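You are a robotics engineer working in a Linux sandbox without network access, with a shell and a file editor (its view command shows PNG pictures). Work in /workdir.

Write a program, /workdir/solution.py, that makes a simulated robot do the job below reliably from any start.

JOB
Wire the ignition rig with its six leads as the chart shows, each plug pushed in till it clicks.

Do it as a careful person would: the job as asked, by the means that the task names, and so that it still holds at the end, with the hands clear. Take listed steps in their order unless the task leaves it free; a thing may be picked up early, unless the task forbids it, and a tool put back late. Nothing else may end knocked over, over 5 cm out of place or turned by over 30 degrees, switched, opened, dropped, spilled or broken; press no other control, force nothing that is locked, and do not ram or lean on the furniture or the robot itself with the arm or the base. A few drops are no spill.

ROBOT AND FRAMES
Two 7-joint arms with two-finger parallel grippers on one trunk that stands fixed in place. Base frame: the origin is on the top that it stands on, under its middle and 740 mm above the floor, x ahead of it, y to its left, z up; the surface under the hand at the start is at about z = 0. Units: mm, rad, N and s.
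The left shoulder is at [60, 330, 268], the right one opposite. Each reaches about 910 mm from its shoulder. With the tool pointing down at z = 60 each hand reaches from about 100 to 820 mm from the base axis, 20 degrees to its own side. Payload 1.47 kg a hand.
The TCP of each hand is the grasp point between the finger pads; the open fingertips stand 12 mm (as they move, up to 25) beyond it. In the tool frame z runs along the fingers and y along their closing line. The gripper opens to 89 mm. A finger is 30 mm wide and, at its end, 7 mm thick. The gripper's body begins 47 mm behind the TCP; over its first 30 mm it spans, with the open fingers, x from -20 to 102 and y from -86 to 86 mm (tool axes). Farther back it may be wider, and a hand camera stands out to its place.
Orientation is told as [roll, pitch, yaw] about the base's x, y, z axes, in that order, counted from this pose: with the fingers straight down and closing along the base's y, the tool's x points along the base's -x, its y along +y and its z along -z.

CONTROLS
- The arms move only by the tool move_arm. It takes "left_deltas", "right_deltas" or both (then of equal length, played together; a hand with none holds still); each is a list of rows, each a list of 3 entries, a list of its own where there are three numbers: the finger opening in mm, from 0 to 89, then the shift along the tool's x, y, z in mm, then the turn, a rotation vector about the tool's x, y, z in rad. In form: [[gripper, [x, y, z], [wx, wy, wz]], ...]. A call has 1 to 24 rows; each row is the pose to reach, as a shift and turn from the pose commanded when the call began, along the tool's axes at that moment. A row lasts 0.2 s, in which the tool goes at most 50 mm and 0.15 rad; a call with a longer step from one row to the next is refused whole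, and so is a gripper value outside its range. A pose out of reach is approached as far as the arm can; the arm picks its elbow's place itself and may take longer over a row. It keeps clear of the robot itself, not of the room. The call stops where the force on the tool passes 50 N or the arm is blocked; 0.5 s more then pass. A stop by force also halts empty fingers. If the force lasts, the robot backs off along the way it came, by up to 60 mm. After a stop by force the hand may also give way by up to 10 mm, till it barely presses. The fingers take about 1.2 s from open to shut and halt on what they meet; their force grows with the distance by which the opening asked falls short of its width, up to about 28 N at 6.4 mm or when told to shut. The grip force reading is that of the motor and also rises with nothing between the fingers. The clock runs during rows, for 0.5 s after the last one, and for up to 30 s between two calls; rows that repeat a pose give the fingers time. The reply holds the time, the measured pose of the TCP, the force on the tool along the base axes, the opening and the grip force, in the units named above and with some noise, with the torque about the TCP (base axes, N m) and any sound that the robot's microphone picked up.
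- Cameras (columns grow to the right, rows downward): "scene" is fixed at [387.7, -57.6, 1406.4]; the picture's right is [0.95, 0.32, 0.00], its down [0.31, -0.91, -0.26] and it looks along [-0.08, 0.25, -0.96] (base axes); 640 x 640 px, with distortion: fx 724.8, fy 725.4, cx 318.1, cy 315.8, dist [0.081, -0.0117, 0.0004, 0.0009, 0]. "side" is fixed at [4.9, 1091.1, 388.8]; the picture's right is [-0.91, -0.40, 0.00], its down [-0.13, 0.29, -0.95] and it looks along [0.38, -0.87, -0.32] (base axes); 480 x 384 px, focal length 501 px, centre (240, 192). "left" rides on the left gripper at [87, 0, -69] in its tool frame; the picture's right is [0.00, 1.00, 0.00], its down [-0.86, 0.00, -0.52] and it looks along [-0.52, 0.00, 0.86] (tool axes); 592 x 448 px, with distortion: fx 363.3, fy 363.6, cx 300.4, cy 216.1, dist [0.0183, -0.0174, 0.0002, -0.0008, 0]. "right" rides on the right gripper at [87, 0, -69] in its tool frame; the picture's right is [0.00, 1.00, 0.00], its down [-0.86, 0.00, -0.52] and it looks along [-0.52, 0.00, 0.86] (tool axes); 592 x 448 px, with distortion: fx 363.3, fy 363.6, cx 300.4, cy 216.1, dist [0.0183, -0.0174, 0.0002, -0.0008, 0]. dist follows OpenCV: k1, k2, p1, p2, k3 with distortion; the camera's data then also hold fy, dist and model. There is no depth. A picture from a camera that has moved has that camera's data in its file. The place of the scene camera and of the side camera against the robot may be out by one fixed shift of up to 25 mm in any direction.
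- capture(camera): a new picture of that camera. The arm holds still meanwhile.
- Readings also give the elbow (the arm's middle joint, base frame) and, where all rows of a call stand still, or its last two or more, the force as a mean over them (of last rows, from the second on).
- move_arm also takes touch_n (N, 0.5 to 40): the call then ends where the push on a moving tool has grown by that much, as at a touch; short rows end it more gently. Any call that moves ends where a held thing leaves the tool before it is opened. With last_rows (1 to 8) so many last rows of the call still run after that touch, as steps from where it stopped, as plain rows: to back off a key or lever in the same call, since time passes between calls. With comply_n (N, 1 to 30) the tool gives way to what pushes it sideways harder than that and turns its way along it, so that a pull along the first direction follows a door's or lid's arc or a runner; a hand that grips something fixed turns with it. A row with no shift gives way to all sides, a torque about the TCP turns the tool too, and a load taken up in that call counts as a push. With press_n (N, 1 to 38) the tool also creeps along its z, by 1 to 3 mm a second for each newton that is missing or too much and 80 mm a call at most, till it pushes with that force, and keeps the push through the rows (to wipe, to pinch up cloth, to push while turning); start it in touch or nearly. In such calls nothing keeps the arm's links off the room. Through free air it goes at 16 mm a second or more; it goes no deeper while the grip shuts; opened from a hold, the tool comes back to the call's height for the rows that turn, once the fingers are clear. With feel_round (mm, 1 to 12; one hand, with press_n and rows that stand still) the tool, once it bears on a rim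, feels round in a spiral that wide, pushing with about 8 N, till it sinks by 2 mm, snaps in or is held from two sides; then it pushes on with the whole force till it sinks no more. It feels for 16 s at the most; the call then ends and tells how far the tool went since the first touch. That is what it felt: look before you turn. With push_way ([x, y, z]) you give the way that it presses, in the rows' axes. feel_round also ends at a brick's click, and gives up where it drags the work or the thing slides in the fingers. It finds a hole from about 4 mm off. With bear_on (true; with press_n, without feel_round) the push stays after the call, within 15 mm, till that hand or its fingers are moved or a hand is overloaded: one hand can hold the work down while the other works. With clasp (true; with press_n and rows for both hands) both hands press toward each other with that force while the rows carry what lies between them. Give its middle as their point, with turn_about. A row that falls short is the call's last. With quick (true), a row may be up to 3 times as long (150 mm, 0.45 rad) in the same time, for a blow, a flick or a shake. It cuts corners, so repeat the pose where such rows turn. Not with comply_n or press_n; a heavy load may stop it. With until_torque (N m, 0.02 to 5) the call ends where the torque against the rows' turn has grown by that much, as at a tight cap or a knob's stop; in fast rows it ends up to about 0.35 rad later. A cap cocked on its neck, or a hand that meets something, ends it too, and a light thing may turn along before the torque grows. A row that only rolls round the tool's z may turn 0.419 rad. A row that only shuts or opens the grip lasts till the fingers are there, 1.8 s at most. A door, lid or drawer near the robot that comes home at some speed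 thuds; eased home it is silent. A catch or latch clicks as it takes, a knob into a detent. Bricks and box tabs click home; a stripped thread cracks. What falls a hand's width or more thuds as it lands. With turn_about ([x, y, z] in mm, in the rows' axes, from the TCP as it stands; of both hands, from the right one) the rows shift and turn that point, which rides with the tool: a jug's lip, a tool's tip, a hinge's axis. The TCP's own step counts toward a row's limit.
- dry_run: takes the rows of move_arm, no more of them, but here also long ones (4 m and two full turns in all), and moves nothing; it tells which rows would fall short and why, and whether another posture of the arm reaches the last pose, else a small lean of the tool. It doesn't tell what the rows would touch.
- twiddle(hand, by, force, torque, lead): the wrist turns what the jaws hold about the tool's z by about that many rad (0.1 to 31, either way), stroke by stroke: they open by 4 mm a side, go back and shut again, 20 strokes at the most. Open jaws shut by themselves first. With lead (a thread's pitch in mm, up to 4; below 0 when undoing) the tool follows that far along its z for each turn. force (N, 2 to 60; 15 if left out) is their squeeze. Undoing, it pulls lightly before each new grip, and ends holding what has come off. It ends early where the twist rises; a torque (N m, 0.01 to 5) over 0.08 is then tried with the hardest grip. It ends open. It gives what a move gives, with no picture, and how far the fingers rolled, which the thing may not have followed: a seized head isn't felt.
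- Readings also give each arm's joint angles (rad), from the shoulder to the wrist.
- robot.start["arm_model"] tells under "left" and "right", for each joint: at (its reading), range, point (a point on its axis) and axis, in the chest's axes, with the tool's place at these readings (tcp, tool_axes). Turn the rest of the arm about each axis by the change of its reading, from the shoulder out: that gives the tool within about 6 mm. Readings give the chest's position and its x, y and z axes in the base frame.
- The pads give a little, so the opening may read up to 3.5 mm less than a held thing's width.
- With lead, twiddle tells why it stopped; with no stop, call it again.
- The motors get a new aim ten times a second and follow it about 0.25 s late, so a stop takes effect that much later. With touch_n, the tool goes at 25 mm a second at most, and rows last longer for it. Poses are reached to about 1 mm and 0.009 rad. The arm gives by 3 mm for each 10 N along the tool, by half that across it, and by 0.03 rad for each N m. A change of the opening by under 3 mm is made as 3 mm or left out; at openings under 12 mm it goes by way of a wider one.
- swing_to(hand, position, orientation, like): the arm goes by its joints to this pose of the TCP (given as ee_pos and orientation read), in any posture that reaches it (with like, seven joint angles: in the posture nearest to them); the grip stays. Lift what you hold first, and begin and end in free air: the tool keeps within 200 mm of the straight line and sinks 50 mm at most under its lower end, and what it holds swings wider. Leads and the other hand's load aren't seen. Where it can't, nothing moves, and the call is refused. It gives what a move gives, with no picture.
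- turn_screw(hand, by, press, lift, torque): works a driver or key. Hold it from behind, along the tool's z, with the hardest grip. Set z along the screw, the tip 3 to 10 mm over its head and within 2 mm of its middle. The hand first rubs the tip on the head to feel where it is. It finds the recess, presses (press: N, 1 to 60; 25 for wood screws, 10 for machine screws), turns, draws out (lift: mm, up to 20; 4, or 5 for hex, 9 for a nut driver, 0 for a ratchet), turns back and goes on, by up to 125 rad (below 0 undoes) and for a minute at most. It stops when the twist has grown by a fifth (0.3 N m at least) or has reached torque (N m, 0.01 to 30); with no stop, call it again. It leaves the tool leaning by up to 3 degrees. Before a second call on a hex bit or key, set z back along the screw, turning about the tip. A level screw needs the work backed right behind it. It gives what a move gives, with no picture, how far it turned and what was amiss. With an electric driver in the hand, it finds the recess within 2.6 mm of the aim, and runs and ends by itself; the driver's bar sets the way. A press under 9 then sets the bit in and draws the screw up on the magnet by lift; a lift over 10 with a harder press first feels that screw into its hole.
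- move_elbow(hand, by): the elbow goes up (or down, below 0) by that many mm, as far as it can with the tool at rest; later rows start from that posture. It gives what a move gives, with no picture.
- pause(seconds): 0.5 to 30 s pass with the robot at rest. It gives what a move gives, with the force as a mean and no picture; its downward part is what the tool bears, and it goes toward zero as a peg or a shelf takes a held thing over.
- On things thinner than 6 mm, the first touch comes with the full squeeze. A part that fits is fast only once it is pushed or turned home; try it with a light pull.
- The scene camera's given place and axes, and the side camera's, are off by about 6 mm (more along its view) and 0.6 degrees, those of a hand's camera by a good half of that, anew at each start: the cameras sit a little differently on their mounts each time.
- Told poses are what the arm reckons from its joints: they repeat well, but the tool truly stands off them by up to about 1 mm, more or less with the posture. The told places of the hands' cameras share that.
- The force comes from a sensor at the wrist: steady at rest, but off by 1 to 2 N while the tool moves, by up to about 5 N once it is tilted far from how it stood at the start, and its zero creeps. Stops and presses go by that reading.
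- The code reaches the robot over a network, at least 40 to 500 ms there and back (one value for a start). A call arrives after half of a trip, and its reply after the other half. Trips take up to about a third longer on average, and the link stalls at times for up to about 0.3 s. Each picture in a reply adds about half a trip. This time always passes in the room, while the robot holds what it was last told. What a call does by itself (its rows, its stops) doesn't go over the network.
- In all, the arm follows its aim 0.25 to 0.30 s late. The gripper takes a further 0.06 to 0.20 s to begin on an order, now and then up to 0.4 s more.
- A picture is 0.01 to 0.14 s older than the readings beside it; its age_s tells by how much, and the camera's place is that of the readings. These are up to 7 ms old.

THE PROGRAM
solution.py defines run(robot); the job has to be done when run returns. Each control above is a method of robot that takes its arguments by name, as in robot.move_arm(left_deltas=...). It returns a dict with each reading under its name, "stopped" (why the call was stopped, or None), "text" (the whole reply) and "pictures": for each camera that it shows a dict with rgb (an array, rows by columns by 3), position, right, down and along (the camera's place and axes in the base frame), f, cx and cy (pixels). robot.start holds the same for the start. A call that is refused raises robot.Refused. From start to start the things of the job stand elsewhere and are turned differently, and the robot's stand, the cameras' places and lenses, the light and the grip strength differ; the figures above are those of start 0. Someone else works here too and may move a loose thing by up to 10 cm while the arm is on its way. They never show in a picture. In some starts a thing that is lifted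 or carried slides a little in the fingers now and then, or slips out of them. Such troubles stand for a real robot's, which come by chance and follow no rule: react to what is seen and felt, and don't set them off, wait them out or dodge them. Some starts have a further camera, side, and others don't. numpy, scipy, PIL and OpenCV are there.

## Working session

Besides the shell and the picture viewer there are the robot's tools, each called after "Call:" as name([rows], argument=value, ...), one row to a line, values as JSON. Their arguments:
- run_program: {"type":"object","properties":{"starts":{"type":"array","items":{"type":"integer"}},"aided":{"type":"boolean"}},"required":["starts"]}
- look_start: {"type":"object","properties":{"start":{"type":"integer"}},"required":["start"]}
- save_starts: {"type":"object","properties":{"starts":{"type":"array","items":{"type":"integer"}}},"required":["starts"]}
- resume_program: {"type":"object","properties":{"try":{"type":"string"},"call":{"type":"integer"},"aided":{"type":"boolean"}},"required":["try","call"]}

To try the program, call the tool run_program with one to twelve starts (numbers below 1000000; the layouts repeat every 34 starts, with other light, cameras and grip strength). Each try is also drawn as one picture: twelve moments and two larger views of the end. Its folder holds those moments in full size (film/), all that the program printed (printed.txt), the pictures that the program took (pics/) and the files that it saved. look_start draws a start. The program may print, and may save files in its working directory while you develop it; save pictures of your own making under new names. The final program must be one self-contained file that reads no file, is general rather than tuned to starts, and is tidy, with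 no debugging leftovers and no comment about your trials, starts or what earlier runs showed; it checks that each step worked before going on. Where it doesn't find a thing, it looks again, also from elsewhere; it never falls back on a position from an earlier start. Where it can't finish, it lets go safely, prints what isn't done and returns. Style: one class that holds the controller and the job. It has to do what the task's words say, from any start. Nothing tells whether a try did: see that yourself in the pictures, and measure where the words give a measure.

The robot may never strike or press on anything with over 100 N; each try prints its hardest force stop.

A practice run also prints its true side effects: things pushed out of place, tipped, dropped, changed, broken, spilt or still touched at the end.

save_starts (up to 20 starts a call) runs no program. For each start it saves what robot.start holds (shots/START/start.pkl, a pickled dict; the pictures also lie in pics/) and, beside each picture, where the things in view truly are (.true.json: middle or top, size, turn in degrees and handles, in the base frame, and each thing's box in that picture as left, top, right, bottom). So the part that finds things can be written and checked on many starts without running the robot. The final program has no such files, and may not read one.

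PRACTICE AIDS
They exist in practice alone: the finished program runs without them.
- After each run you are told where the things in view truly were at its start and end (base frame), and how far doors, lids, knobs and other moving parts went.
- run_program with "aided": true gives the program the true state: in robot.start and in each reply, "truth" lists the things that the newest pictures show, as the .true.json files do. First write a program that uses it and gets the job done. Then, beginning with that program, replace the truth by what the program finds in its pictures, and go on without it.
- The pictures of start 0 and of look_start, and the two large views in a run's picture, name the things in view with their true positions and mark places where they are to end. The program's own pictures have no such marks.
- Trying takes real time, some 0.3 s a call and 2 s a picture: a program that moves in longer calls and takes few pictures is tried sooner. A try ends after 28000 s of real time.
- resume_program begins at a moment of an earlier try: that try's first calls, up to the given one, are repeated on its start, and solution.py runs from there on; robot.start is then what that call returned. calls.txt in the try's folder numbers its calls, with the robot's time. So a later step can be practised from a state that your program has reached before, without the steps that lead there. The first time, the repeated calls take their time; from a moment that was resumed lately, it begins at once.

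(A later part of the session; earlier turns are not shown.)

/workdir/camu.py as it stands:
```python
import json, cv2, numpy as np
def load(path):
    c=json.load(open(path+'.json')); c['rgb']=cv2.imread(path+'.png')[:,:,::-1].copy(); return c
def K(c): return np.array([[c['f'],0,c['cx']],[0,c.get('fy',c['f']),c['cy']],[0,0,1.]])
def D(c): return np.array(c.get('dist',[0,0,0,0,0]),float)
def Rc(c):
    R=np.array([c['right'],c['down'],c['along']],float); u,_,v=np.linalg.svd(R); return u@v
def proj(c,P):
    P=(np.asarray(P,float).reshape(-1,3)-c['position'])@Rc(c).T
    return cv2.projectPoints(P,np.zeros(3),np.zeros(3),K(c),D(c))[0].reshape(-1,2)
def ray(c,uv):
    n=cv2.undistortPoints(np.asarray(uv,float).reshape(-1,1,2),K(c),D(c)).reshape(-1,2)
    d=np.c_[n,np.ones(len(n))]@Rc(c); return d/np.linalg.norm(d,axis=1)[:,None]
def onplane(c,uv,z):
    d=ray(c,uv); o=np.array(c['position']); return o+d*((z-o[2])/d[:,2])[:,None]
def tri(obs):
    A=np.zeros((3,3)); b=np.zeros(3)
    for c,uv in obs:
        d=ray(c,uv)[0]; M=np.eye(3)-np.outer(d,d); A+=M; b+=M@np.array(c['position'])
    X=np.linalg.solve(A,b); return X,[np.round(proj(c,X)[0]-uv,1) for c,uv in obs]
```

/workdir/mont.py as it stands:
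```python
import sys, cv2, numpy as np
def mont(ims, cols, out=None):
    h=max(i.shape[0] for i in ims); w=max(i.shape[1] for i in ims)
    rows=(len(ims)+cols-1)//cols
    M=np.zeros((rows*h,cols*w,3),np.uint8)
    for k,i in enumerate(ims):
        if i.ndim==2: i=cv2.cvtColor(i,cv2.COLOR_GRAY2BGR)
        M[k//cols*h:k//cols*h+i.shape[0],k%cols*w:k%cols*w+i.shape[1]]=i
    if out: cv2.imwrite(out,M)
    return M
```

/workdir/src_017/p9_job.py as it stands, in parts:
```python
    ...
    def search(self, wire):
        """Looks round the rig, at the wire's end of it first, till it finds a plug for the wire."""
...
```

View /workdir/v/a.png

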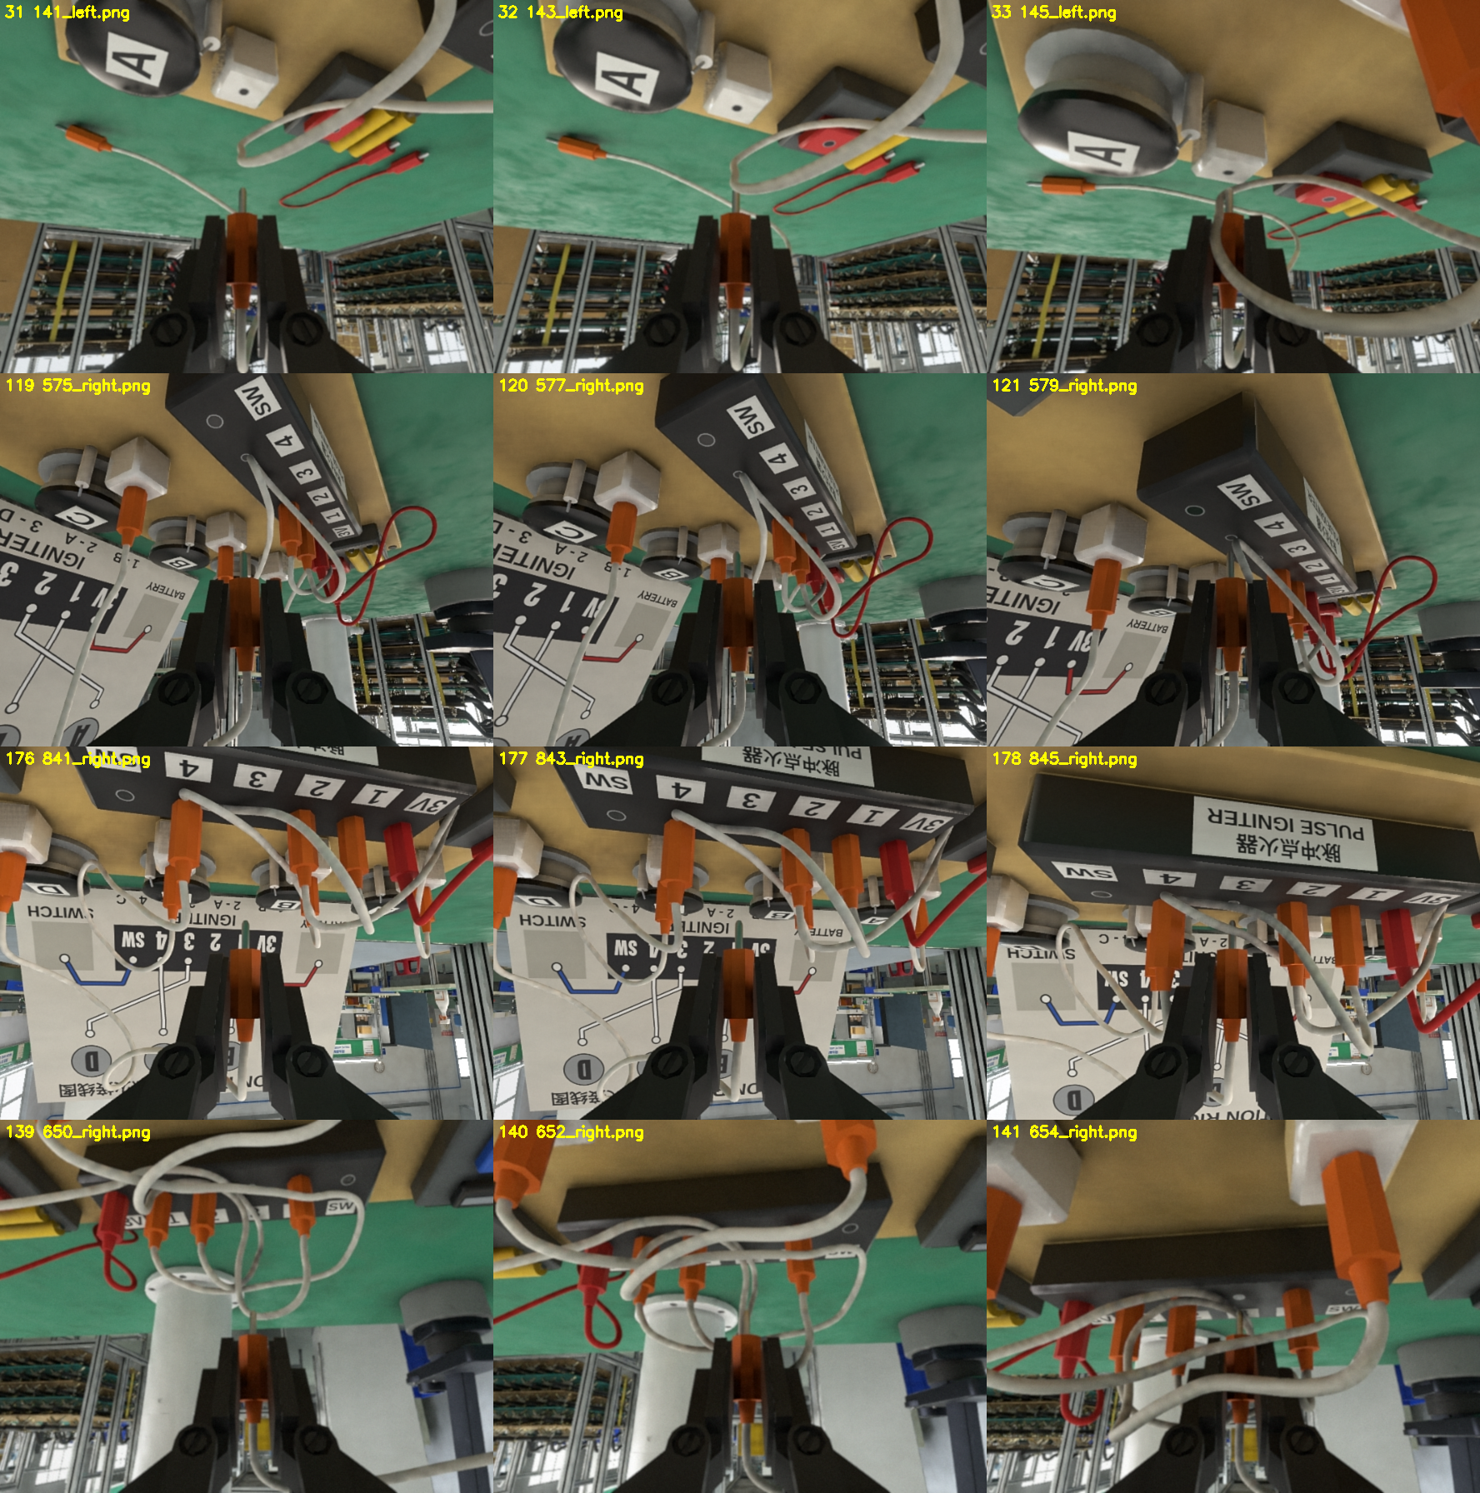

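```bash
cd /workdir; cat shot.py; cat > t_top.py <<'E'
import sys,glob,json,pickle,re,numpy as np,cv2
from PIL import Image
import dev
run=sys.argv[1]; out=[]
for d in sorted(glob.glob(f'runs/{run}_start*')):
    pics=sorted(glob.glob(d+'/pics/*_[lr]*.png'),key=lambda p:int(re.search(r'pics/(\d+)',p).group(1)))
    pics=[p for p in pics if not p.split('/')[-1].startswith('000')]
    k=int(sys.argv[2]) if len(sys.argv)>2 else -1
    im=cv2.imread(pics[k]); cv2.putText(im,d[5:],(5,20),0,0.7,(0,255,255),2); out.append(im)
while len(out)%4: out.append(0*out[0])
cv2.imwrite('v/top.png',cv2.resize(np.vstack([np.hstack(out[i:i+4]) for i in range(0,len(out),4)]),None,fx=0.82,fy=0.82,interpolation=cv2.INTER_AREA))
E
python t_top.py 017 -2
```

```text
import sys,glob,cv2,numpy as np
run=sys.argv[1]
fs=sorted((f for f in glob.glob(f'/workdir/runs/{run}/pics/*.png') if not f.split('/')[-1].startswith('000')),key=lambda f:int(f.split('/')[-1].split('_')[0]))
ims=[]
for k in sys.argv[2:]:
    im=cv2.imread(fs[int(k)-1]); cv2.putText(im,k+' '+fs[int(k)-1].split('/')[-1],(5,20),0,0.6,(0,255,255),2); ims.append(im)
while len(ims)%3: ims.append(ims[0]*0)
cv2.imwrite('/workdir/v/shot.png',np.vstack([np.hstack(ims[i:i+3]) for i in range(0,len(ims),3)]))
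```

View /workdir/v/top.png

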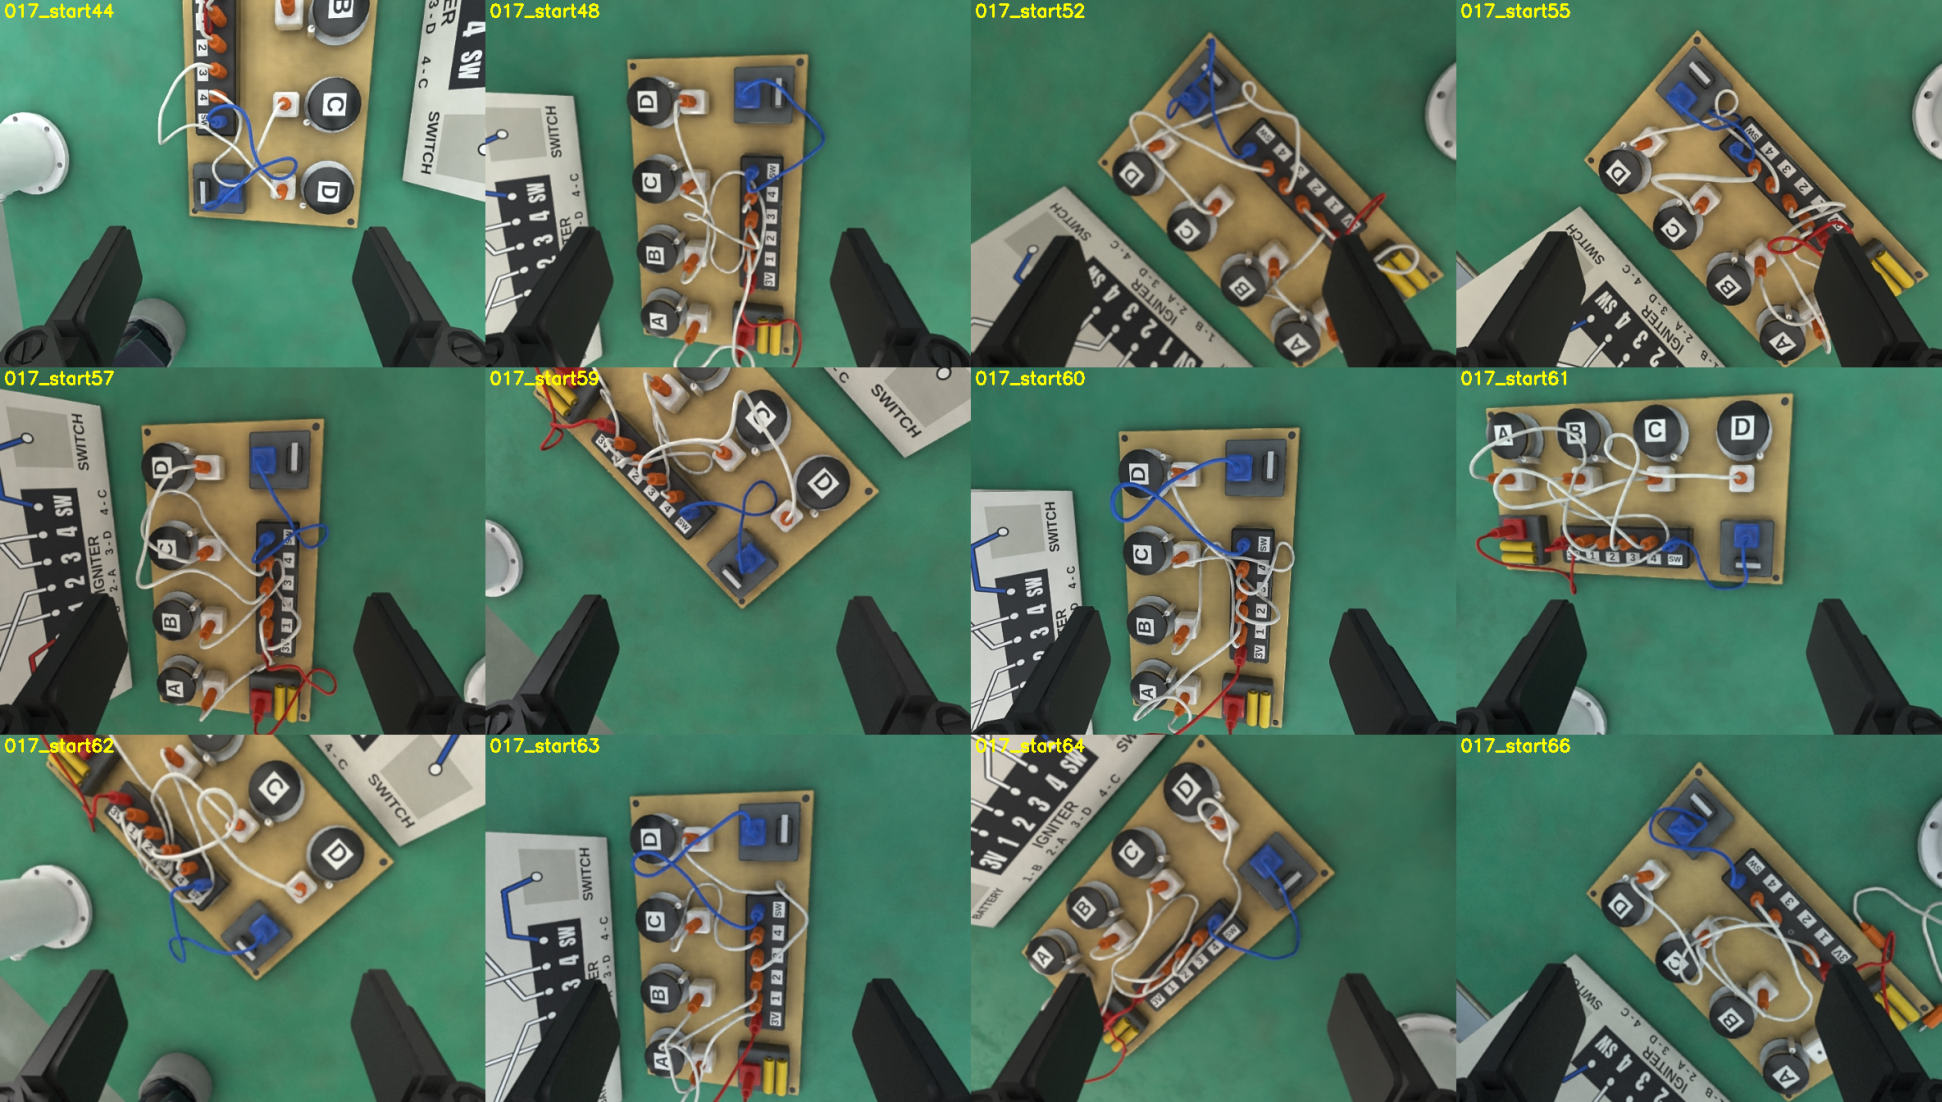

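```bash
cd /workdir; sed -n '/def press/,/def push_shoulder/p' src_012/p8_hand.py | head -80; awk '/ to battery /{f=1} f{print} /RESULT battery/{f=0}' runs/017_start63/printed.txt | grep -E "press|probe|AGAIN|in hand|heard|rise" | cut -c1-130 | head -70
```

```text
    def press(self, hand, rest, limit, lowest):
        """Pushes down in steps, giving way sideways, till a click, a force of limit or the TCP's height lowest.

        Returns the force after each step."""
        pushes = [self.force(hand) - rest]
        while ("snap" not in self.heard and pushes[-1][2] <= limit and self.pose(hand)[0][2] >= lowest
               and len(pushes) < 25):
            self.shift(hand, np.r_[np.clip(0.1 * pushes[-1][:2], -0.6, 0.6), -1.5])
            pushes.append(self.force(hand) - rest)
            self.note("   press", "%.1f" % (self.pose(hand)[0][2] - lowest), pushes[-1])  #DBG
        return np.array(pushes)[:, 2]

    def clicked_home(self, pushes):
        """Whether the plug clicked and gave way. With a cord under its face it may click, but stays hard."""
        return "snap" in self.heard and pushes[-1] < pushes.max() - 1.5

    def feel_hole(self, hand, hold, pin, mouth, frame):
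        """Sets the pin down at one place after another till it sinks; returns the force at rest, or None."""
        def over(offset, height):
            return self.hand_at(hold, mouth + frame[:, 1:] @ offset + height * UP, frame)

        def depth():
            return pin + mouth[2] - self.plug_in_hand(hand, hold)[0][2]

        for offset in PROBES:
            self.move(hand, over(offset, pin + 3.5))
            rest = self.force(hand)
            self.move(hand, over(offset, 1), step=1, touch_n=7)
            self.note("   probe", offset, "depth %.1f" % depth(), (self.force(hand) - rest) @ frame)  #DBG
            if 1.2 < depth() < 3:
                self.press(hand, rest, 11, over(offset, pin - 3)[0][2])
            if not self.gripping(hand, hold):
                break
            if depth() > 2.6 or "snap" in self.heard:
                return rest
            self.shift(hand, UP * (3.5 + depth()))
        return None

    def push_shoulder(self, hand, hold, front, pin, rest):
 445.6    in hand [-0.27  0.15 -0.02] 0.77 [-0.32  2.52 -0.05] [5. 0.] 0.79 13.1 pic 55
 447.2    in hand [-0.22  0.06 -0.05] 0.72 [-0.18  1.73 -0.04] [5. 0.] 0.73 13.1 pic 56
 449.8    in hand [-0.27 -0.14 -0.  ] 0.48 [-0.13  0.74 -0.02] [ 4. -0.] 0.49 13.1 pic 57
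 453.7    probe (0, 0) depth 2.2 [-1.9  -0.78  0.44]
 453.7    press 1.5 [0.  0.9 1.9] [-22. -21.] [0. 0.]
 455.2    press 1.3 [-2.2  0.7  6. ] [-17.  -0.] [-0.5 -0.4]
 456.7    press 0.4 [-0.5  0.8  6.1] [-2. 13.] [-0.8 -0.4]
 458.2    press -0.1 [-1.3  0.7  8.1] [-13.  10.] [-0.8 -0.2]
 458.2    press 6.2 [-1.3  0.7  8.1] [-13.  10.] [0. 0.]
 459.7    press 5.8 [-2.3  0.8 11.2] [-1. 10.] [-0.3  0.2]
 461.2    press 5.2 [-2.3  0.  13.5] [ 35. -10.] [-0.3  0.4]
 462.7    press 4.8 [-2.1  1.3 17.7] [-7. -6.] [0.4 0.2]
 464.2    press 4.4 [-2.6  1.7 18.8] [-5. -5.] [0.3 0.1]
 465.8    press 2.8 [-2.7  1.8 19.3] [-15. -32.] [ 0.2 -0. ]
 467.3    press 2.5 [-2.7  1.5 20.6] [-13. -19.] [-0.1 -0.7]
 468.2    rise [-0.29  0.2   4.08] 0.51 1 pic 58 []
 468.2    AGAIN False
 487.1    in hand [-0.31 -0.11  0.04] 0.38 [-2.76  1.19  0.02] [5. 0.] 0.62 12.8 pic 59
 488.6    in hand [-0.27 -0.09  0.1 ] 0.39 [-2.59  0.97  0.09] [5. 0.] 0.62 12.8 pic 60
 491.1    in hand [-0.    0.   -0.48] 0.36 [-3.02  1.74 -0.51] [ 4. -0.] 0.65 12.8 pic 61
 494.9    probe (0, 0) depth 1.7 [-2.4  -0.14 -0.04]
 494.9    press 2.0 [0.1 0.1 2.4] [-19.  30.] [0. 0.]
 496.5    press 1.5 [-0.4  0.7  5.6] [-1. 34.] [-0.4  0.6]
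 498.0    press 0.6 [0.3 0.4 5.9] [-55.  21.] [-0.4  1.3]
 499.5    press 0.3 [-0.8  0.7  9.2] [-22.  30.] [-1.5  1.7]
 501.0    press -0.1 [-2.3  0.4 12.4] [-24.  10.] [-2.   2.3]
 501.0    press 6.2 [-2.3  0.4 12.4] [-24.  10.] [0. 0.]
 502.5    press 6.1 [-2.8  0.8 15. ] [-12.   5.] [-0.5  0.2]
 504.0    press 5.3 [-4.1  1.  19.9] [  2. -19.] [-0.7  0.3]
 505.5    press 5.1 [-3.   1.9 21.8] [ 22. -14.] [-0.7 -0.1]
 506.5    rise [ 0.46 -0.04  4.86] 0.54 1 pic 62 []
 506.5    AGAIN False
 523.9    in hand [-0.3   0.08  0.51] 0.65 [-0.13  1.08  0.54] [4. 1.] 0.62 12.8 pic 63
 525.4    in hand [-0.42  0.19  0.76] 0.62 [-0.25  1.67  0.81] [6. 1.] 0.60 12.8 pic 64
 539.9    in hand [-0.25  0.07  0.65] 0.65 [-0.05  1.5   0.66] [6. 1.] 0.64 12.8 pic 65
 544.0    probe (0, 0) depth 2.1 [-2.3  -0.65  0.48]
 544.0    press 1.6 [-0.1  0.8  2.3] [-34.  62.] [0. 0.]
 545.5    press 1.3 [-1.4  0.4  6.4] [-33.  42.] [-0.7  1.2]
 547.0    press 0.7 [-3.2 -0.1  9.1] [-32.  24.] [-1.3  2.1]
 548.5    press 0.3 [-4.   1.  12.4] [-31.  29.] [-2.   2.6]
 548.5    press 6.6 [-4.   1.  12.4] [-31.  29.] [0. 0.]
 550.0    press 6.4 [-3.4  1.4 15.2] [ 8. 36.] [-0.6  0.6]
 551.5    press 6.4 [-3.8  1.9 17.7] [-24.   6.] [-0.5  1.3]
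 553.0    press 6.2 [-3.   2.6 20.3] [-26.  19.] [-0.9  1.4]
 554.0    rise [ 0.75 -0.17  6.25] 0.53 1 pic 66 []
 554.0    AGAIN False
 573.2    in hand [-0.77  0.41  0.37] 0.59 [-0.73  3.62  0.41] [7. 1.] 0.62 13.1 pic 67
 574.8    in hand [-0.1  -0.04  0.44] 0.33 [0.11 0.22 0.58] [5. 1.] 0.35 13.1 pic 68
 577.4    in hand [ 0.49 -0.12  0.06] 0.56 [ 0.48 -0.62  0.08] [-0. -0.] 0.56 13.1 pic 69
 581.0    probe (0, 0) depth 1.7 [-0.5   2.54  0.63]
 581.0    press 2.0 [-1.8 -1.9  0.5] [ 77. -37.] [0. 0.]
 582.5    press 1.6 [-2.3 -1.8  3.6] [ 59. -55.] [ 1.5 -0.7]
 584.0    press 0.8 [-1.1 -2.   4.6] [ 30. -39.] [ 2.7 -1.9]
 585.5    press 0.2 [-1.2 -1.8  7.2] [ 45. -15.] [ 3.3 -2.6]
 587.0    press -0.9 [-2.8 -2.   7.7] [ 67. -19.] [ 4.2 -2.9]
 587.0    press 5.4 [-2.8 -2.   7.7] [ 67. -19.] [0. 0.]
 588.6    press 5.2 [-1.  -1.5 11. ] [59. -2.] [ 1.3 -0.4]
 590.1    press 4.6 [-2.6 -1.9 13.9] [-17.  47.] [ 2.5 -0.4]
 591.6    press 4.6 [-2.8 -1.9 16.8] [37. 11.] [2.2 0.5]
 593.1    press 4.5 [-3.7 -0.5 23.2] [-292.   -4.] [2.9 0.7]
 594.0    rise [ 0.11 -0.04  4.68] 0.46 1 pic 70 []
 594.0    AGAIN False
 610.0    in hand [0.02 0.11 0.43] 0.58 [0.03 0.16 0.44] [ 2. -0.] 0.58 12.8 pic 71
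 611.4    in hand [-0.67  0.3   0.47] 0.47 [-0.91 -0.18  0.46] [2. 0.] 0.48 12.8 pic 72
 631.1    in hand [-0.25  0.27  0.24] 0.48 [-0.13  2.2   0.37] [ 4. -0.] 0.49 12.8 pic 73
 635.3    probe (0, 0) depth 2.6 [-2.   -0.25  0.37]
 635.3    press 1.1 [-0.2  0.4  2. ] [-43. -14.] [0. 0.]
 636.8    press 0.5 [-1.8 -0.6  6.3] [-30.  -9.] [-0.9 -0.3]
 638.3    press -0.1 [-1.   0.4  6.5] [-26. -18.] [-1.5 -0.5]
 638.3    press 6.2 [-1.   0.4  6.5] [-26. -18.] [0. 0.]
```

```bash
cd /workdir; cat t_press.py; python t_press.py 012 battery,3V,switch,SW 36 42 43 46 47 49 50 51 53 54 56 58 | cut -c1-170
```

```text
import sys,re
run=sys.argv[1]; only=sys.argv[2]
for n in [int(a) for a in sys.argv[3:]]:
    out=[]; cur=''; head=''; bad=False; hand=''
    for l in open(f'runs/{run}_start{n}/printed.txt'):
        m=re.search(r' plan (\w+) (\w+) .* to (\S+) slant (-?\d+) lean (-?\d+)',l)
        if m: head=f'{n} t={l.split()[0]} {m[1]} {m[2]} to {m[3]} s{m[4]} lean {m[5]}'; out=[]; cur=''; bad=False; so=m[3]
        m=re.search(r'in hand \[(.*?)\] (\S+) \[(.*?)\] \[(.*?)\] (\S+) (\S+) pic (\d+)',l)
        if m: hand='m(%s) p%s'%(' '.join('%.1f'%float(x) for x in m[1].split()),m[7])
        m=re.search(r'probe (\(.*?\)) depth (\S+)',l)
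        if m: cur+=(hand if not cur else '')+' P%s d%s'%(m[1].replace(' ',''),m[2])
        m=re.search(r'press (\S+) \[(.*?)\] \[(.*?)\] \[(.*?)\]',l)
        if m: f=[float(x) for x in m[2].split()]; cur+=' %s:%.0f'%(m[1],f[2])
        m=re.search(r'rise \[(.*?)\] (\S+) \d+ pic (\d+)',l)
        if m and cur: cur+=' RISE %s(%s,p%s)'%(m[1].split()[2],m[2],m[3]); bad=True
        if 'shoulder at' in l: cur+=' SH'
        if 'heard' in l and cur: cur+=' '+l.split()[-1].upper()
        if 'SLID' in l: cur+=' SLID '
        if 'AGAIN' in l: out.append(cur+' AGAIN'); cur=''; bad=True
        if 'RESULT' in l and 'None' not in l:
            out.append(cur+' '+l.split()[3]); bad|='False' in l
            if only=='all' or (only=='bad' and bad) or so in only.split(','): print(head); print(*['    '+o for o in out],sep='\n')
36 t=462.1 left red to battery s35 lean 0
    m(0.4 0.2 0.3) p67 P(0,0) d3.3 SNAP True
36 t=538.2 left red to battery s35 lean 0
    m(0.1 0.0 0.1) p76 P(0,0) d3.0 SNAP True
36 t=709.8 left red to 3V s45 lean 0
    m(0.6 -0.1 -0.1) p91 P(0,0) d2.7 SNAP True
36 t=1517.0 right blue to switch s45 lean 0
    m(0.6 -0.2 -1.5) p164 P(0,0) d2.5 SNAP True
36 t=1651.4 right blue to SW s35 lean 0
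    m(-0.8 -0.1 -0.9) p179 P(0,0) d2.6 SNAP True
42 t=704.5 left red to battery s35 lean 0
    m(-0.5 0.0 0.2) p76 P(0,0) d2.8 SNAP True
42 t=850.3 left red to 3V s45 lean 0
     SLID  P(0,0) d0.3 P(2.2,0) d0.6 P(-2.2,0) d0.1 P(0,2) d0.2 P(0,-2) d0.2 P(4.4,0) d0.5 P(-4.4,0) d0.5 P(2.2,2) d0.8 P(-2.2,-2) d0.5 P(2.2,-2) d1.0 P(-2.2,2) d0.5 Fals
42 t=980.8 left red to 3V s35 lean -0
    m(0.2 0.1 -0.2) p100 P(0,0) d3.2 SNAP RISE 1.21(0.07,p101) True
42 t=1663.7 left blue to switch s45 lean 0
    m(0.2 -0.0 -0.7) p170 P(0,0) d1.9 SNAP True
42 t=1737.4 left blue to SW s45 lean 0
    m(-0.1 0.1 0.0) p179 P(0,0) d3.2 SNAP True
43 t=419.4 left red to battery s35 lean 0
    m(-0.5 -0.0 -0.0) p61 P(0,0) d2.9 SNAP True
43 t=531.8 left red to 3V s-65 lean 19
    m(0.6 1.8 -0.6) p76 P(0,0) d4.5 SNAP True
43 t=1097.7 left blue to switch s35 lean 0
     SLID  P(0,0) d2.1 SNAP True
43 t=1203.1 right blue to SW s35 lean 0
    m(0.2 0.2 0.5) p148 P(0,0) d2.3 SNAP True
46 t=547.2 left red to battery s35 lean 0
    m(0.1 -0.0 0.6) p69 P(0,0) d3.2 SNAP True
46 t=623.2 left red to 3V s35 lean 0
    m(-0.5 -0.1 -0.1) p78 P(0,0) d2.6 SNAP True
46 t=1134.5 left blue to switch s45 lean 0
    m(0.3 0.1 -0.1) p135 P(0,0) d2.3 SNAP True
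46 t=1218.6 right blue to SW s55 lean -0
    m(0.1 0.0 0.6) p144 P(0,0) d1.9 SNAP True
47 t=2456.2 left blue to switch s45 lean -0
    m(0.6 0.1 0.3) p274 P(0,0) d1.7 SNAP True
47 t=2587.4 left blue to SW s35 lean 0
    m(-0.0 0.0 0.4) p289 P(0,0) d2.5 SNAP True
47 t=2843.1 left red to battery s45 lean 0
    m(-0.2 -0.0 0.3) p321 P(0,0) d3.0 SNAP True
47 t=2978.0 left red to 3V s35 lean -0
    m(-0.0 0.1 0.3) p336 P(0,0) d1.9 SNAP True
49 t=504.1 right red to battery s55 lean 0
    m(1.1 -0.4 -0.1) p60 P(0,0) d2.9 SNAP True
49 t=682.1 right red to 3V s35 lean -0
    m(0.1 0.1 0.5) p75 P(0,0) d2.4 SNAP True
49 t=1364.2 right blue to switch s45 lean 0
    m(-0.0 0.1 0.1) p136 P(0,0) d2.4 SNAP True
49 t=1527.5 right blue to SW s45 lean 0
    m(0.5 -0.0 0.2) p151 P(0,0) d1.6 SNAP True
50 t=517.3 right red to battery s35 lean 0
    m(-0.6 -0.2 0.0) p69 P(0,0) d2.4 SNAP True
50 t=645.8 left red to 3V s35 lean 0
    m(-0.6 -0.2 0.6) p87 P(0,0) d2.2 SNAP True
50 t=1081.2 right blue to switch s45 lean 0
    m(0.7 0.1 -1.1) p135 P(0,0) d2.1 SNAP True
50 t=1159.8 right blue to SW s55 lean 0
    m(-0.6 0.1 -0.5) p144 P(0,0) d2.3 SNAP True
51 t=876.5 left red to battery s35 lean 0
    m(0.4 0.2 0.2) p91 P(0,0) d2.3 SNAP True
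51 t=1053.9 left red to 3V s35 lean 0
     SLID  P(0,0) d0.0 P(2.2,0) d2.4 AGAIN
    m(0.1 -0.1 0.4) p109 P(0,0) d1.1 P(2.2,0) d1.6 AGAIN
    m(-0.0 -0.0 0.3) p112 P(0,0) d2.0 SNAP True
51 t=1808.3 left blue to switch s35 lean 0
    m(-0.1 -0.0 0.1) p175 P(0,0) d2.7 SNAP True
51 t=1894.4 left blue to SW s45 lean 0
    m(-0.4 -0.0 0.0) p184 P(0,0) d1.8 SNAP True
53 t=391.4 left red to battery s45 lean 0
    m(0.1 -0.0 -0.0) p57 P(0,0) d2.0 SNAP True
53 t=516.4 left red to 3V s45 lean 0
    m(0.9 -0.1 0.2) p72 P(0,0) d2.2 SNAP True
53 t=1145.8 left blue to switch s45 lean -0
    m(0.7 0.2 -0.3) p141 P(0,0) d2.2 SNAP True
53 t=1224.0 right blue to SW s35 lean 0
    m(-1.2 -0.3 -0.4) p150 P(0,0) d3.5 SNAP True
54 t=585.4 left red to battery s35 lean 0
    m(0.3 0.1 0.7) p84 P(0,0) d2.0 SNAP True
54 t=665.9 right red to 3V s45 lean 0
    m(0.8 0.1 0.1) p93 P(0,0) d0.3 P(2.2,0) d-0.7 P(-2.2,0) d2.5 SNAP True
54 t=1244.6 right blue to switch s45 lean 0
    m(-0.4 0.0 -0.5) p153 P(0,0) d3.2 SNAP True
54 t=1330.5 right blue to SW s45 lean -0
    m(0.9 0.0 0.6) p162 P(0,0) d1.0 P(2.2,0) d-0.0 P(-2.2,0) d-2.2 P(0,2) d-2.0 P(0,-2) d-1.3 P(4.4,0) d-1.9 P(-4.4,0) d-1.8 P(2.2,2) d1.6 SNAP True
56 t=511.9 right red to battery s55 lean 0
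    m(-0.2 -0.0 -0.1) p69 P(0,0) d1.4 SNAP True
56 t=653.0 right red to 3V s35 lean 0
    m(-0.9 -0.0 0.4) p84 P(0,0) d1.6 SNAP True
56 t=1206.2 right blue to switch s35 lean -0
    m(-0.3 0.3 -0.2) p144 P(0,0) d2.2 SNAP True
56 t=1341.7 right blue to SW s35 lean 0
    m(-0.2 -0.0 0.2) p157 P(0,0) d2.8 SNAP True
58 t=485.5 left red to battery s35 lean 0
    m(-0.0 -0.1 -0.4) p55 P(0,0) d1.9 SNAP True
58 t=574.2 left red to 3V s45 lean 0
    m(0.4 0.1 0.1) p64 P(0,0) d2.1 SNAP True
58 t=2073.1 left blue to switch s55 lean -0
    m(-0.7 -0.0 -0.3) p207 P(0,0) d3.1 SNAP True
58 t=2170.6 right blue to SW s45 lean 0
    m(-0.3 0.1 1.0) p216 P(0,0) d2.2 AGAIN
    m(-0.7 0.2 1.0) p219 P(0,0) d1.0 P(2.2,0) d0.8 P(-2.2,0) d1.2 P(0,2) d1.6 P(0,-2) d2.0 AGAIN
    m(0.3 0.1 1.9) p222 P(0,0) d4.9 RISE 0.(0.00,p223) SH RISE -0.13(0.01,p224) AGAIN
     False
58 t=2476.1 right blue to SW s45 lean 0
    m(2.1 -0.1 0.8) p239 P(0,0) d-1.7 P(2.2,0) d-1.2 P(-2.2,0) d-0.4 P(0,2) d-0.0 P(0,-2) d0.9 P(4.4,0) d1.1 P(-4.4,0) d1.5 AGAIN
    m(0.8 0.3 1.4) p242 P(0,0) d3.5 AGAIN
    m(0.3 0.2 1.1) p245 P(0,0) d5.7 RISE 2.09(0.30,p246) SH RISE 1.06(0.01,p247) AGAIN
     False
58 t=2760.1 right blue to switch s35 lean 0
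    m(0.1 0.4 -0.7) p260 P(0,0) d0.6 P(2.2,0) d0.1 P(-2.2,0) d2.2 SNAP True
58 t=2905.0 left blue to SW s35 lean 0
    m(-0.3 0.0 0.0) p269 P(0,0) d2.1 SNAP RISE 0.33(0.56,p270) True
```

```bash
cd /workdir; cat > t_seq.py <<'E'
import sys,re,glob,numpy as np
run=sys.argv[1]; cols=sys.argv[2].split(',')
for d in sorted(glob.glob(f'runs/{run}_start*')):
    cur='';col=None;first=True
    for l in open(d+'/printed.txt'):
        m=re.search(r' plan (\w+) (\w+) .* to (\S+) slant (-?\d+)',l)
        if m: col=m[2]; head=f'{d[-2:]} {m[3][:3]:3} s{m[4]}'; cur=''; first=True
        m=re.search(r'probe (\(.*?\)) depth (\S+)',l)
        if m: cur+=' d%s'%m[2]
        m=re.search(r'press (\S+) \[(.*?)\]',l)
        if m:
            f=[float(x) for x in m[2].split()]; cur+=' %.0f'%f[2]; lat=np.hypot(*f[:2]); g=m[1]
        if 'heard' in l and cur: cur+=' '+l.split()[-1][:2].upper()
        if ('AGAIN' in l or 'RESULT' in l) and cur:
            if col in cols and first: print(head,cur,'| lat %.1f g %s'%(lat,g),'X' if 'AGAIN' in l else '')
            first=False; cur=''
E
python t_seq.py 012 red,blue; echo; python t_seq.py 017 red,blue; sed -n '/def push_home/,/def plug_in(/p' src_012/p8_hand.py
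```

```text
36 bat s35  d3.3 4 6 8 12 13 10 SN 11 | lat 1.4 g -1.5 
36 bat s35  d3.0 3 6 9 12 14 SN 8 | lat 1.3 g -0.5 
36 3V  s45  d2.7 3 7 8 12 15 SN 9 | lat 1.4 g -0.4 
36 swi s45  d2.5 6 7 8 10 13 15 SN 8 | lat 1.6 g -1.8 
36 SW  s35  d2.6 5 8 9 9 11 13 14 15 SN 11 | lat 1.9 g -1.9 
42 bat s35  d2.8 3 6 9 10 14 SN 8 | lat 0.9 g -0.2 
42 3V  s45  d0.3 d0.6 d0.1 d0.2 d0.2 d0.5 d0.5 d0.8 d0.5 d1.0 d0.5 | lat 0.9 g -0.2 
42 3V  s35  d3.2 3 6 9 12 15 12 SN 14 | lat 1.7 g -0.2 
42 swi s45  d1.9 6 7 9 11 14 SN 8 | lat 0.6 g -0.8 
42 SW  s45  d3.2 3 6 10 12 15 SN 9 | lat 1.4 g -0.6 
43 bat s35  d2.9 5 7 8 11 12 15 SN 10 | lat 0.9 g -1.9 
43 3V  s-65  d4.5 3 6 9 12 15 SN 8 | lat 0.7 g -2.1 
43 swi s35  d2.1 5 7 9 11 14 SN 9 | lat 0.9 g -0.2 
43 SW  s35  d2.3 5 6 8 8 11 12 14 SN 8 | lat 1.0 g -1.8 
46 bat s35  d3.2 6 7 10 12 13 SN 11 | lat 0.3 g -1.0 
46 3V  s35  d2.6 6 7 10 13 8 SN 8 | lat 1.4 g -2.0 
46 swi s45  d2.3 6 6 8 12 13 SN 8 | lat 1.0 g -0.7 
46 SW  s55  d1.9 6 6 9 9 11 13 15 SN 10 | lat 0.7 g -1.3 
47 swi s45  d1.7 6 7 9 12 14 SN 8 | lat 0.9 g -0.3 
47 SW  s35  d2.5 6 9 9 12 14 SN 9 | lat 2.1 g -0.8 
47 bat s45  d3.0 6 7 10 11 14 SN 8 | lat 0.9 g -1.2 
47 3V  s35  d1.9 5 8 8 12 12 15 SN 9 | lat 1.2 g -1.3 
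49 bat s55  d2.9 4 6 8 11 15 SN 8 | lat 0.8 g -0.4 
49 3V  s35  d2.4 5 9 8 11 13 SN 8 | lat 1.6 g -0.5 
49 swi s45  d2.4 6 8 8 11 11 15 SN 8 | lat 1.3 g -0.8 
49 SW  s45  d1.6 6 7 9 10 14 8 SN 11 | lat 1.1 g -0.7 
50 bat s35  d2.4 6 7 8 12 14 15 SN 12 | lat 1.9 g -1.6 
50 3V  s35  d2.2 4 5 7 9 10 12 14 15 SN 11 | lat 1.9 g -1.6 
50 swi s45  d2.1 6 8 8 11 12 15 SN 8 | lat 0.3 g -0.7 
50 SW  s55  d2.3 6 7 9 11 13 15 SN 8 | lat 0.9 g -1.7 
51 bat s35  d2.3 6 7 9 12 14 14 17 20 SN 16 | lat 1.2 g -2.4 
51 3V  s35  d0.0 d2.4 5 7 9 14 14 20 23 | lat 1.6 g 2.4 X
51 swi s35  d2.7 3 5 9 12 14 SN 8 | lat 1.2 g -0.1 
51 SW  s45  d1.8 7 8 10 13 8 SN 9 | lat 0.7 g -1.4 
53 bat s45  d2.0 5 7 8 11 13 14 SN 9 | lat 1.1 g -1.8 
53 3V  s45  d2.2 6 8 8 12 12 15 SN 10 | lat 1.5 g -1.3 
53 swi s45  d2.2 6 7 9 12 14 SN 8 | lat 1.5 g -0.9 
53 SW  s35  d3.5 5 7 8 10 12 14 SN 8 | lat 1.3 g -2.0 
54 bat s35  d2.0 5 7 8 10 11 14 SN 8 | lat 0.4 g -1.1 
54 3V  s45  d0.3 d-0.7 d2.5 4 6 10 12 15 SN 9 | lat 0.1 g 0.2 
54 swi s45  d3.2 2 6 8 10 14 14 SN 8 | lat 1.1 g -1.5 
54 SW  s45  d1.0 d-0.0 d-2.2 d-2.0 d-1.3 d-1.9 d-1.8 d1.6 2 5 9 11 12 14 SN 9 | lat 1.9 g -0.0 
56 bat s55  d1.4 7 7 10 12 14 SN 8 | lat 0.6 g -0.3 
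56 3V  s35  d1.6 5 8 8 10 13 15 SN 10 | lat 1.7 g -0.4 
56 swi s35  d2.2 5 6 7 11 11 14 SN 8 | lat 1.4 g -1.5 
56 SW  s35  d2.8 3 6 9 12 13 SN 8 | lat 1.4 g 0.0 
58 bat s35  d1.9 5 7 8 10 12 14 SN 8 | lat 0.8 g 0.2 
58 3V  s45  d2.1 6 8 8 11 13 16 SN 8 | lat 0.9 g -1.5 
58 swi s55  d3.1 3 7 8 12 13 SN 8 | lat 0.9 g -0.6 
58 SW  s45  d2.2 5 6 8 10 11 12 14 15 18 20 21 | lat 3.1 g 1.7 X
58 SW  s45  d-1.7 d-1.2 d-0.4 d-0.0 d0.9 d1.1 d1.5 3 7 8 10 12 13 15 16 19 22 | lat 2.0 g 2.8 X
58 swi s35  d0.6 d0.1 d2.2 5 7 8 11 11 14 SN 8 | lat 1.3 g -1.4 
58 SW  s35  d2.1 6 7 8 11 13 15 15 SN 15 | lat 2.1 g -0.5 

44 bat s45  d0.3 d2.1 2 4 8 10 12 12 15 18 20 | lat 2.9 g 6.0 X
44 3V  s-65  d4.1 -1 3 6 10 12 14 18 SN 12 | lat 0.2 g 0.2 
44 swi s45  d1.4 2 4 6 7 10 10 11 15 17 19 18 20 | lat 1.6 g 4.8 X
44 SW  s35  d1.6 2 4 7 7 8 11 11 12 13 16 17 19 20 21 | lat 2.3 g 4.7 X
48 bat s35  d3.0 -1 2 6 8 9 9 12 13 SN 8 | lat 0.7 g 1.1 
48 3V  s35  d2.6 2 6 6 10 10 11 14 8 SN 9 | lat 0.7 g 0.5 
48 swi s35  d1.6 2 6 6 10 11 11 14 17 SN 13 | lat 0.9 g 1.4 
48 SW  s45  d2.6 2 6 7 7 9 11 14 SN 8 | lat 1.3 g 0.9 
52 bat s35  d3.1 -1 4 6 8 8 12 15 SN 8 | lat 0.8 g 1.4 
52 bat s35  d3.6 -1 3 5 10 10 12 15 SN 8 | lat 1.0 g 0.7 
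52 bat s35  d2.2 2 5 6 10 10 11 15 SN 8 | lat 0.5 g 0.9 
52 bat s35  d3.1 -1 3 6 6 8 12 15 20 | lat 2.6 g 4.7 X
52 swi s45  d0.2 d0.4 d1.4 1 4 5 9 15 d-0.0 d0.1 d0.0 d2.6 2 7 9 11 13 13 16 17 16 15 19 12 10 10 1 0 | lat 0.1 g -0.9 X
52 swi s45  d2.9 -1 3 6 8 8 12 12 16 19 SN 14 | lat 0.4 g 0.3 
52 SW  s45  d3.5 -1 4 6 6 8 13 15 19 23 | lat 2.8 g 3.8 X
52 bat s35  d2.2 2 5 7 9 9 11 14 SN 9 | lat 1.4 g 0.8 
52 bat s35  d3.2 -1 4 6 10 10 12 14 SN 8 | lat 1.3 g 1.4 
52 3V  s35  d2.0 2 5 8 9 9 10 14 13 SN 9 | lat 1.0 g 1.0 
55 bat s35  d2.9 -1 3 6 8 12 12 14 SN 8 | lat 0.6 g 1.5 
55 3V  s45  d1.9 2 5 8 10 10 12 15 SN 8 | lat 0.4 g 1.6 
55 swi s55  d2.6 -0 3 6 9 9 11 14 SN 8 | lat 0.9 g 2.3 
55 SW  s45  d2.7 2 6 7 7 9 12 16 19 SN 13 | lat 1.5 g 0.7 
57 bat s35  d2.0 1 5 6 8 11 11 13 16 SN 10 | lat 0.8 g 1.3 
57 3V  s35  d1.9 2 6 6 8 10 10 14 16 SN 10 | lat 1.0 g 1.3 
57 swi s35  d2.6 -0 3 6 10 11 15 d-0.2 d2.8 -1 4 6 6 10 12 12 14 13 15 18 SN 9 | lat 0.9 g 1.2 
57 SW  s45  d2.6 2 5 6 6 7 9 15 18 18 SN 15 | lat 1.1 g 1.1 
59 bat s35  d1.7 2 6 7 8 10 10 14 13 17 22 | lat 1.7 g 4.6 X
59 3V  s45  d0.2 d-1.5 d0.4 d-1.0 d-1.4 d-1.4 d-0.8 d-0.7 d-0.6 d-1.6 d0.6 | lat 0.2 g 2.2 X
59 swi s35  d1.2 2 6 7 8 10 14 14 16 18 20 22 | lat 2.5 g 5.1 X
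59 SW  s-65  d3.8 -2 3 8 9 12 15 SN 8 | lat 0.6 g 0.5 
60 bat s35  d2.4 2 5 7 8 8 9 13 16 18 20 | lat 2.9 g 4.7 X
60 3V  s35  d2.3 2 5 7 8 8 10 12 SN 8 | lat 1.6 g 1.7 
60 swi s35  d2.2 2 5 6 9 9 11 13 SN 8 | lat 0.7 g 0.7 
60 SW  s35  d3.4 -2 3 6 6 9 11 16 SN 8 | lat 1.8 g 1.2 
61 bat s55  d1.9 2 7 7 10 10 12 14 15 11 SN 11 | lat 1.0 g 1.2 
61 3V  s45  d2.8 -2 3 6 9 9 12 14 SN 8 | lat 1.0 g 1.4 
61 swi s35  d2.9 -1 3 5 7 10 10 11 13 SN 9 | lat 0.4 g 0.6 
61 SW  s-55  d2.1 2 6 7 8 11 11 14 14 16 SN 10 | lat 1.3 g 0.9 
62 bat s35  d1.9 2 6 6 9 9 11 SN 6 | lat 1.5 g 1.8 
62 3V  s45  d2.6 -1 4 6 9 9 12 14 SN 8 | lat 1.1 g 1.4 
62 swi s-55  d3.0 0 2 7 9 14 d3.1 1 4 8 9 9 11 12 11 12 12 13 15 13 16 17 18 | lat 5.2 g -1.3 X
62 swi s35  d3.1 -1 2 4 8 8 8 12 15 16 18 22 | lat 2.1 g 4.9 X
62 SW  s35  d1.5 2 4 5 7 7 10 12 12 14 15 18 17 19 21 | lat 3.2 g 5.0 X
63 bat s35  d2.2 2 6 6 8 8 11 14 18 19 19 21 | lat 3.1 g 2.5 X
63 bat s35  d2.0 2 5 7 8 10 10 12 14 SN 11 | lat 2.0 g 1.1 
63 3V  s55  d-0.1 d2.4 2 6 6 8 8 10 13 18 19 16 18 20 21 | lat 3.3 g -0.5 X
63 swi s35  d2.2 2 5 6 9 9 12 14 18 20 21 | lat 1.3 g 3.7 X
63 SW  s45  d0.1 d3.5 -2 3 6 9 12 12 17 19 21 | lat 1.9 g 3.1 X
64 bat s35  d2.2 2 5 8 8 9 9 13 14 15 17 17 16 20 20 | lat 2.9 g 5.6 X
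64 3V  s35  d2.2 2 5 7 7 9 13 13 15 17 20 23 | lat 4.0 g 5.5 X
64 swi s55  d3.5 -2 3 6 6 9 11 14 SN 7 | lat 1.3 g 1.8 
64 SW  s45  d2.2 2 5 6 10 10 11 15 14 14 14 13 12 13 14 11 16 SN 17 | lat 1.6 g 1.3 
66 bat s35  d1.9 2 5 7 10 10 14 18 21 | lat 3.2 g 5.1 X
66 bat s35  d-1.3 d-1.4 d-1.3 d-1.3 d-1.4 d-0.9 d-1.4 d-1.3 d-1.3 d-1.4 d-1.4 | lat 0.3 g 1.1 X
66 bat s35  d2.6 2 6 7 7 10 12 14 SN 8 | lat 0.3 g 1.0 
66 3V  s45  d3.4 -1 4 7 10 10 13 8 SN 9 | lat 0.4 g 0.5 
66 swi s45  d2.8 -1 3 7 8 8 11 15 17 21 | lat 1.3 g 4.7 X
66 SW  s35  d2.4 1 4 6 8 8 8 10 12 12 13 12 16 15 17 SN 14 | lat 1.6 g 0.8 
```

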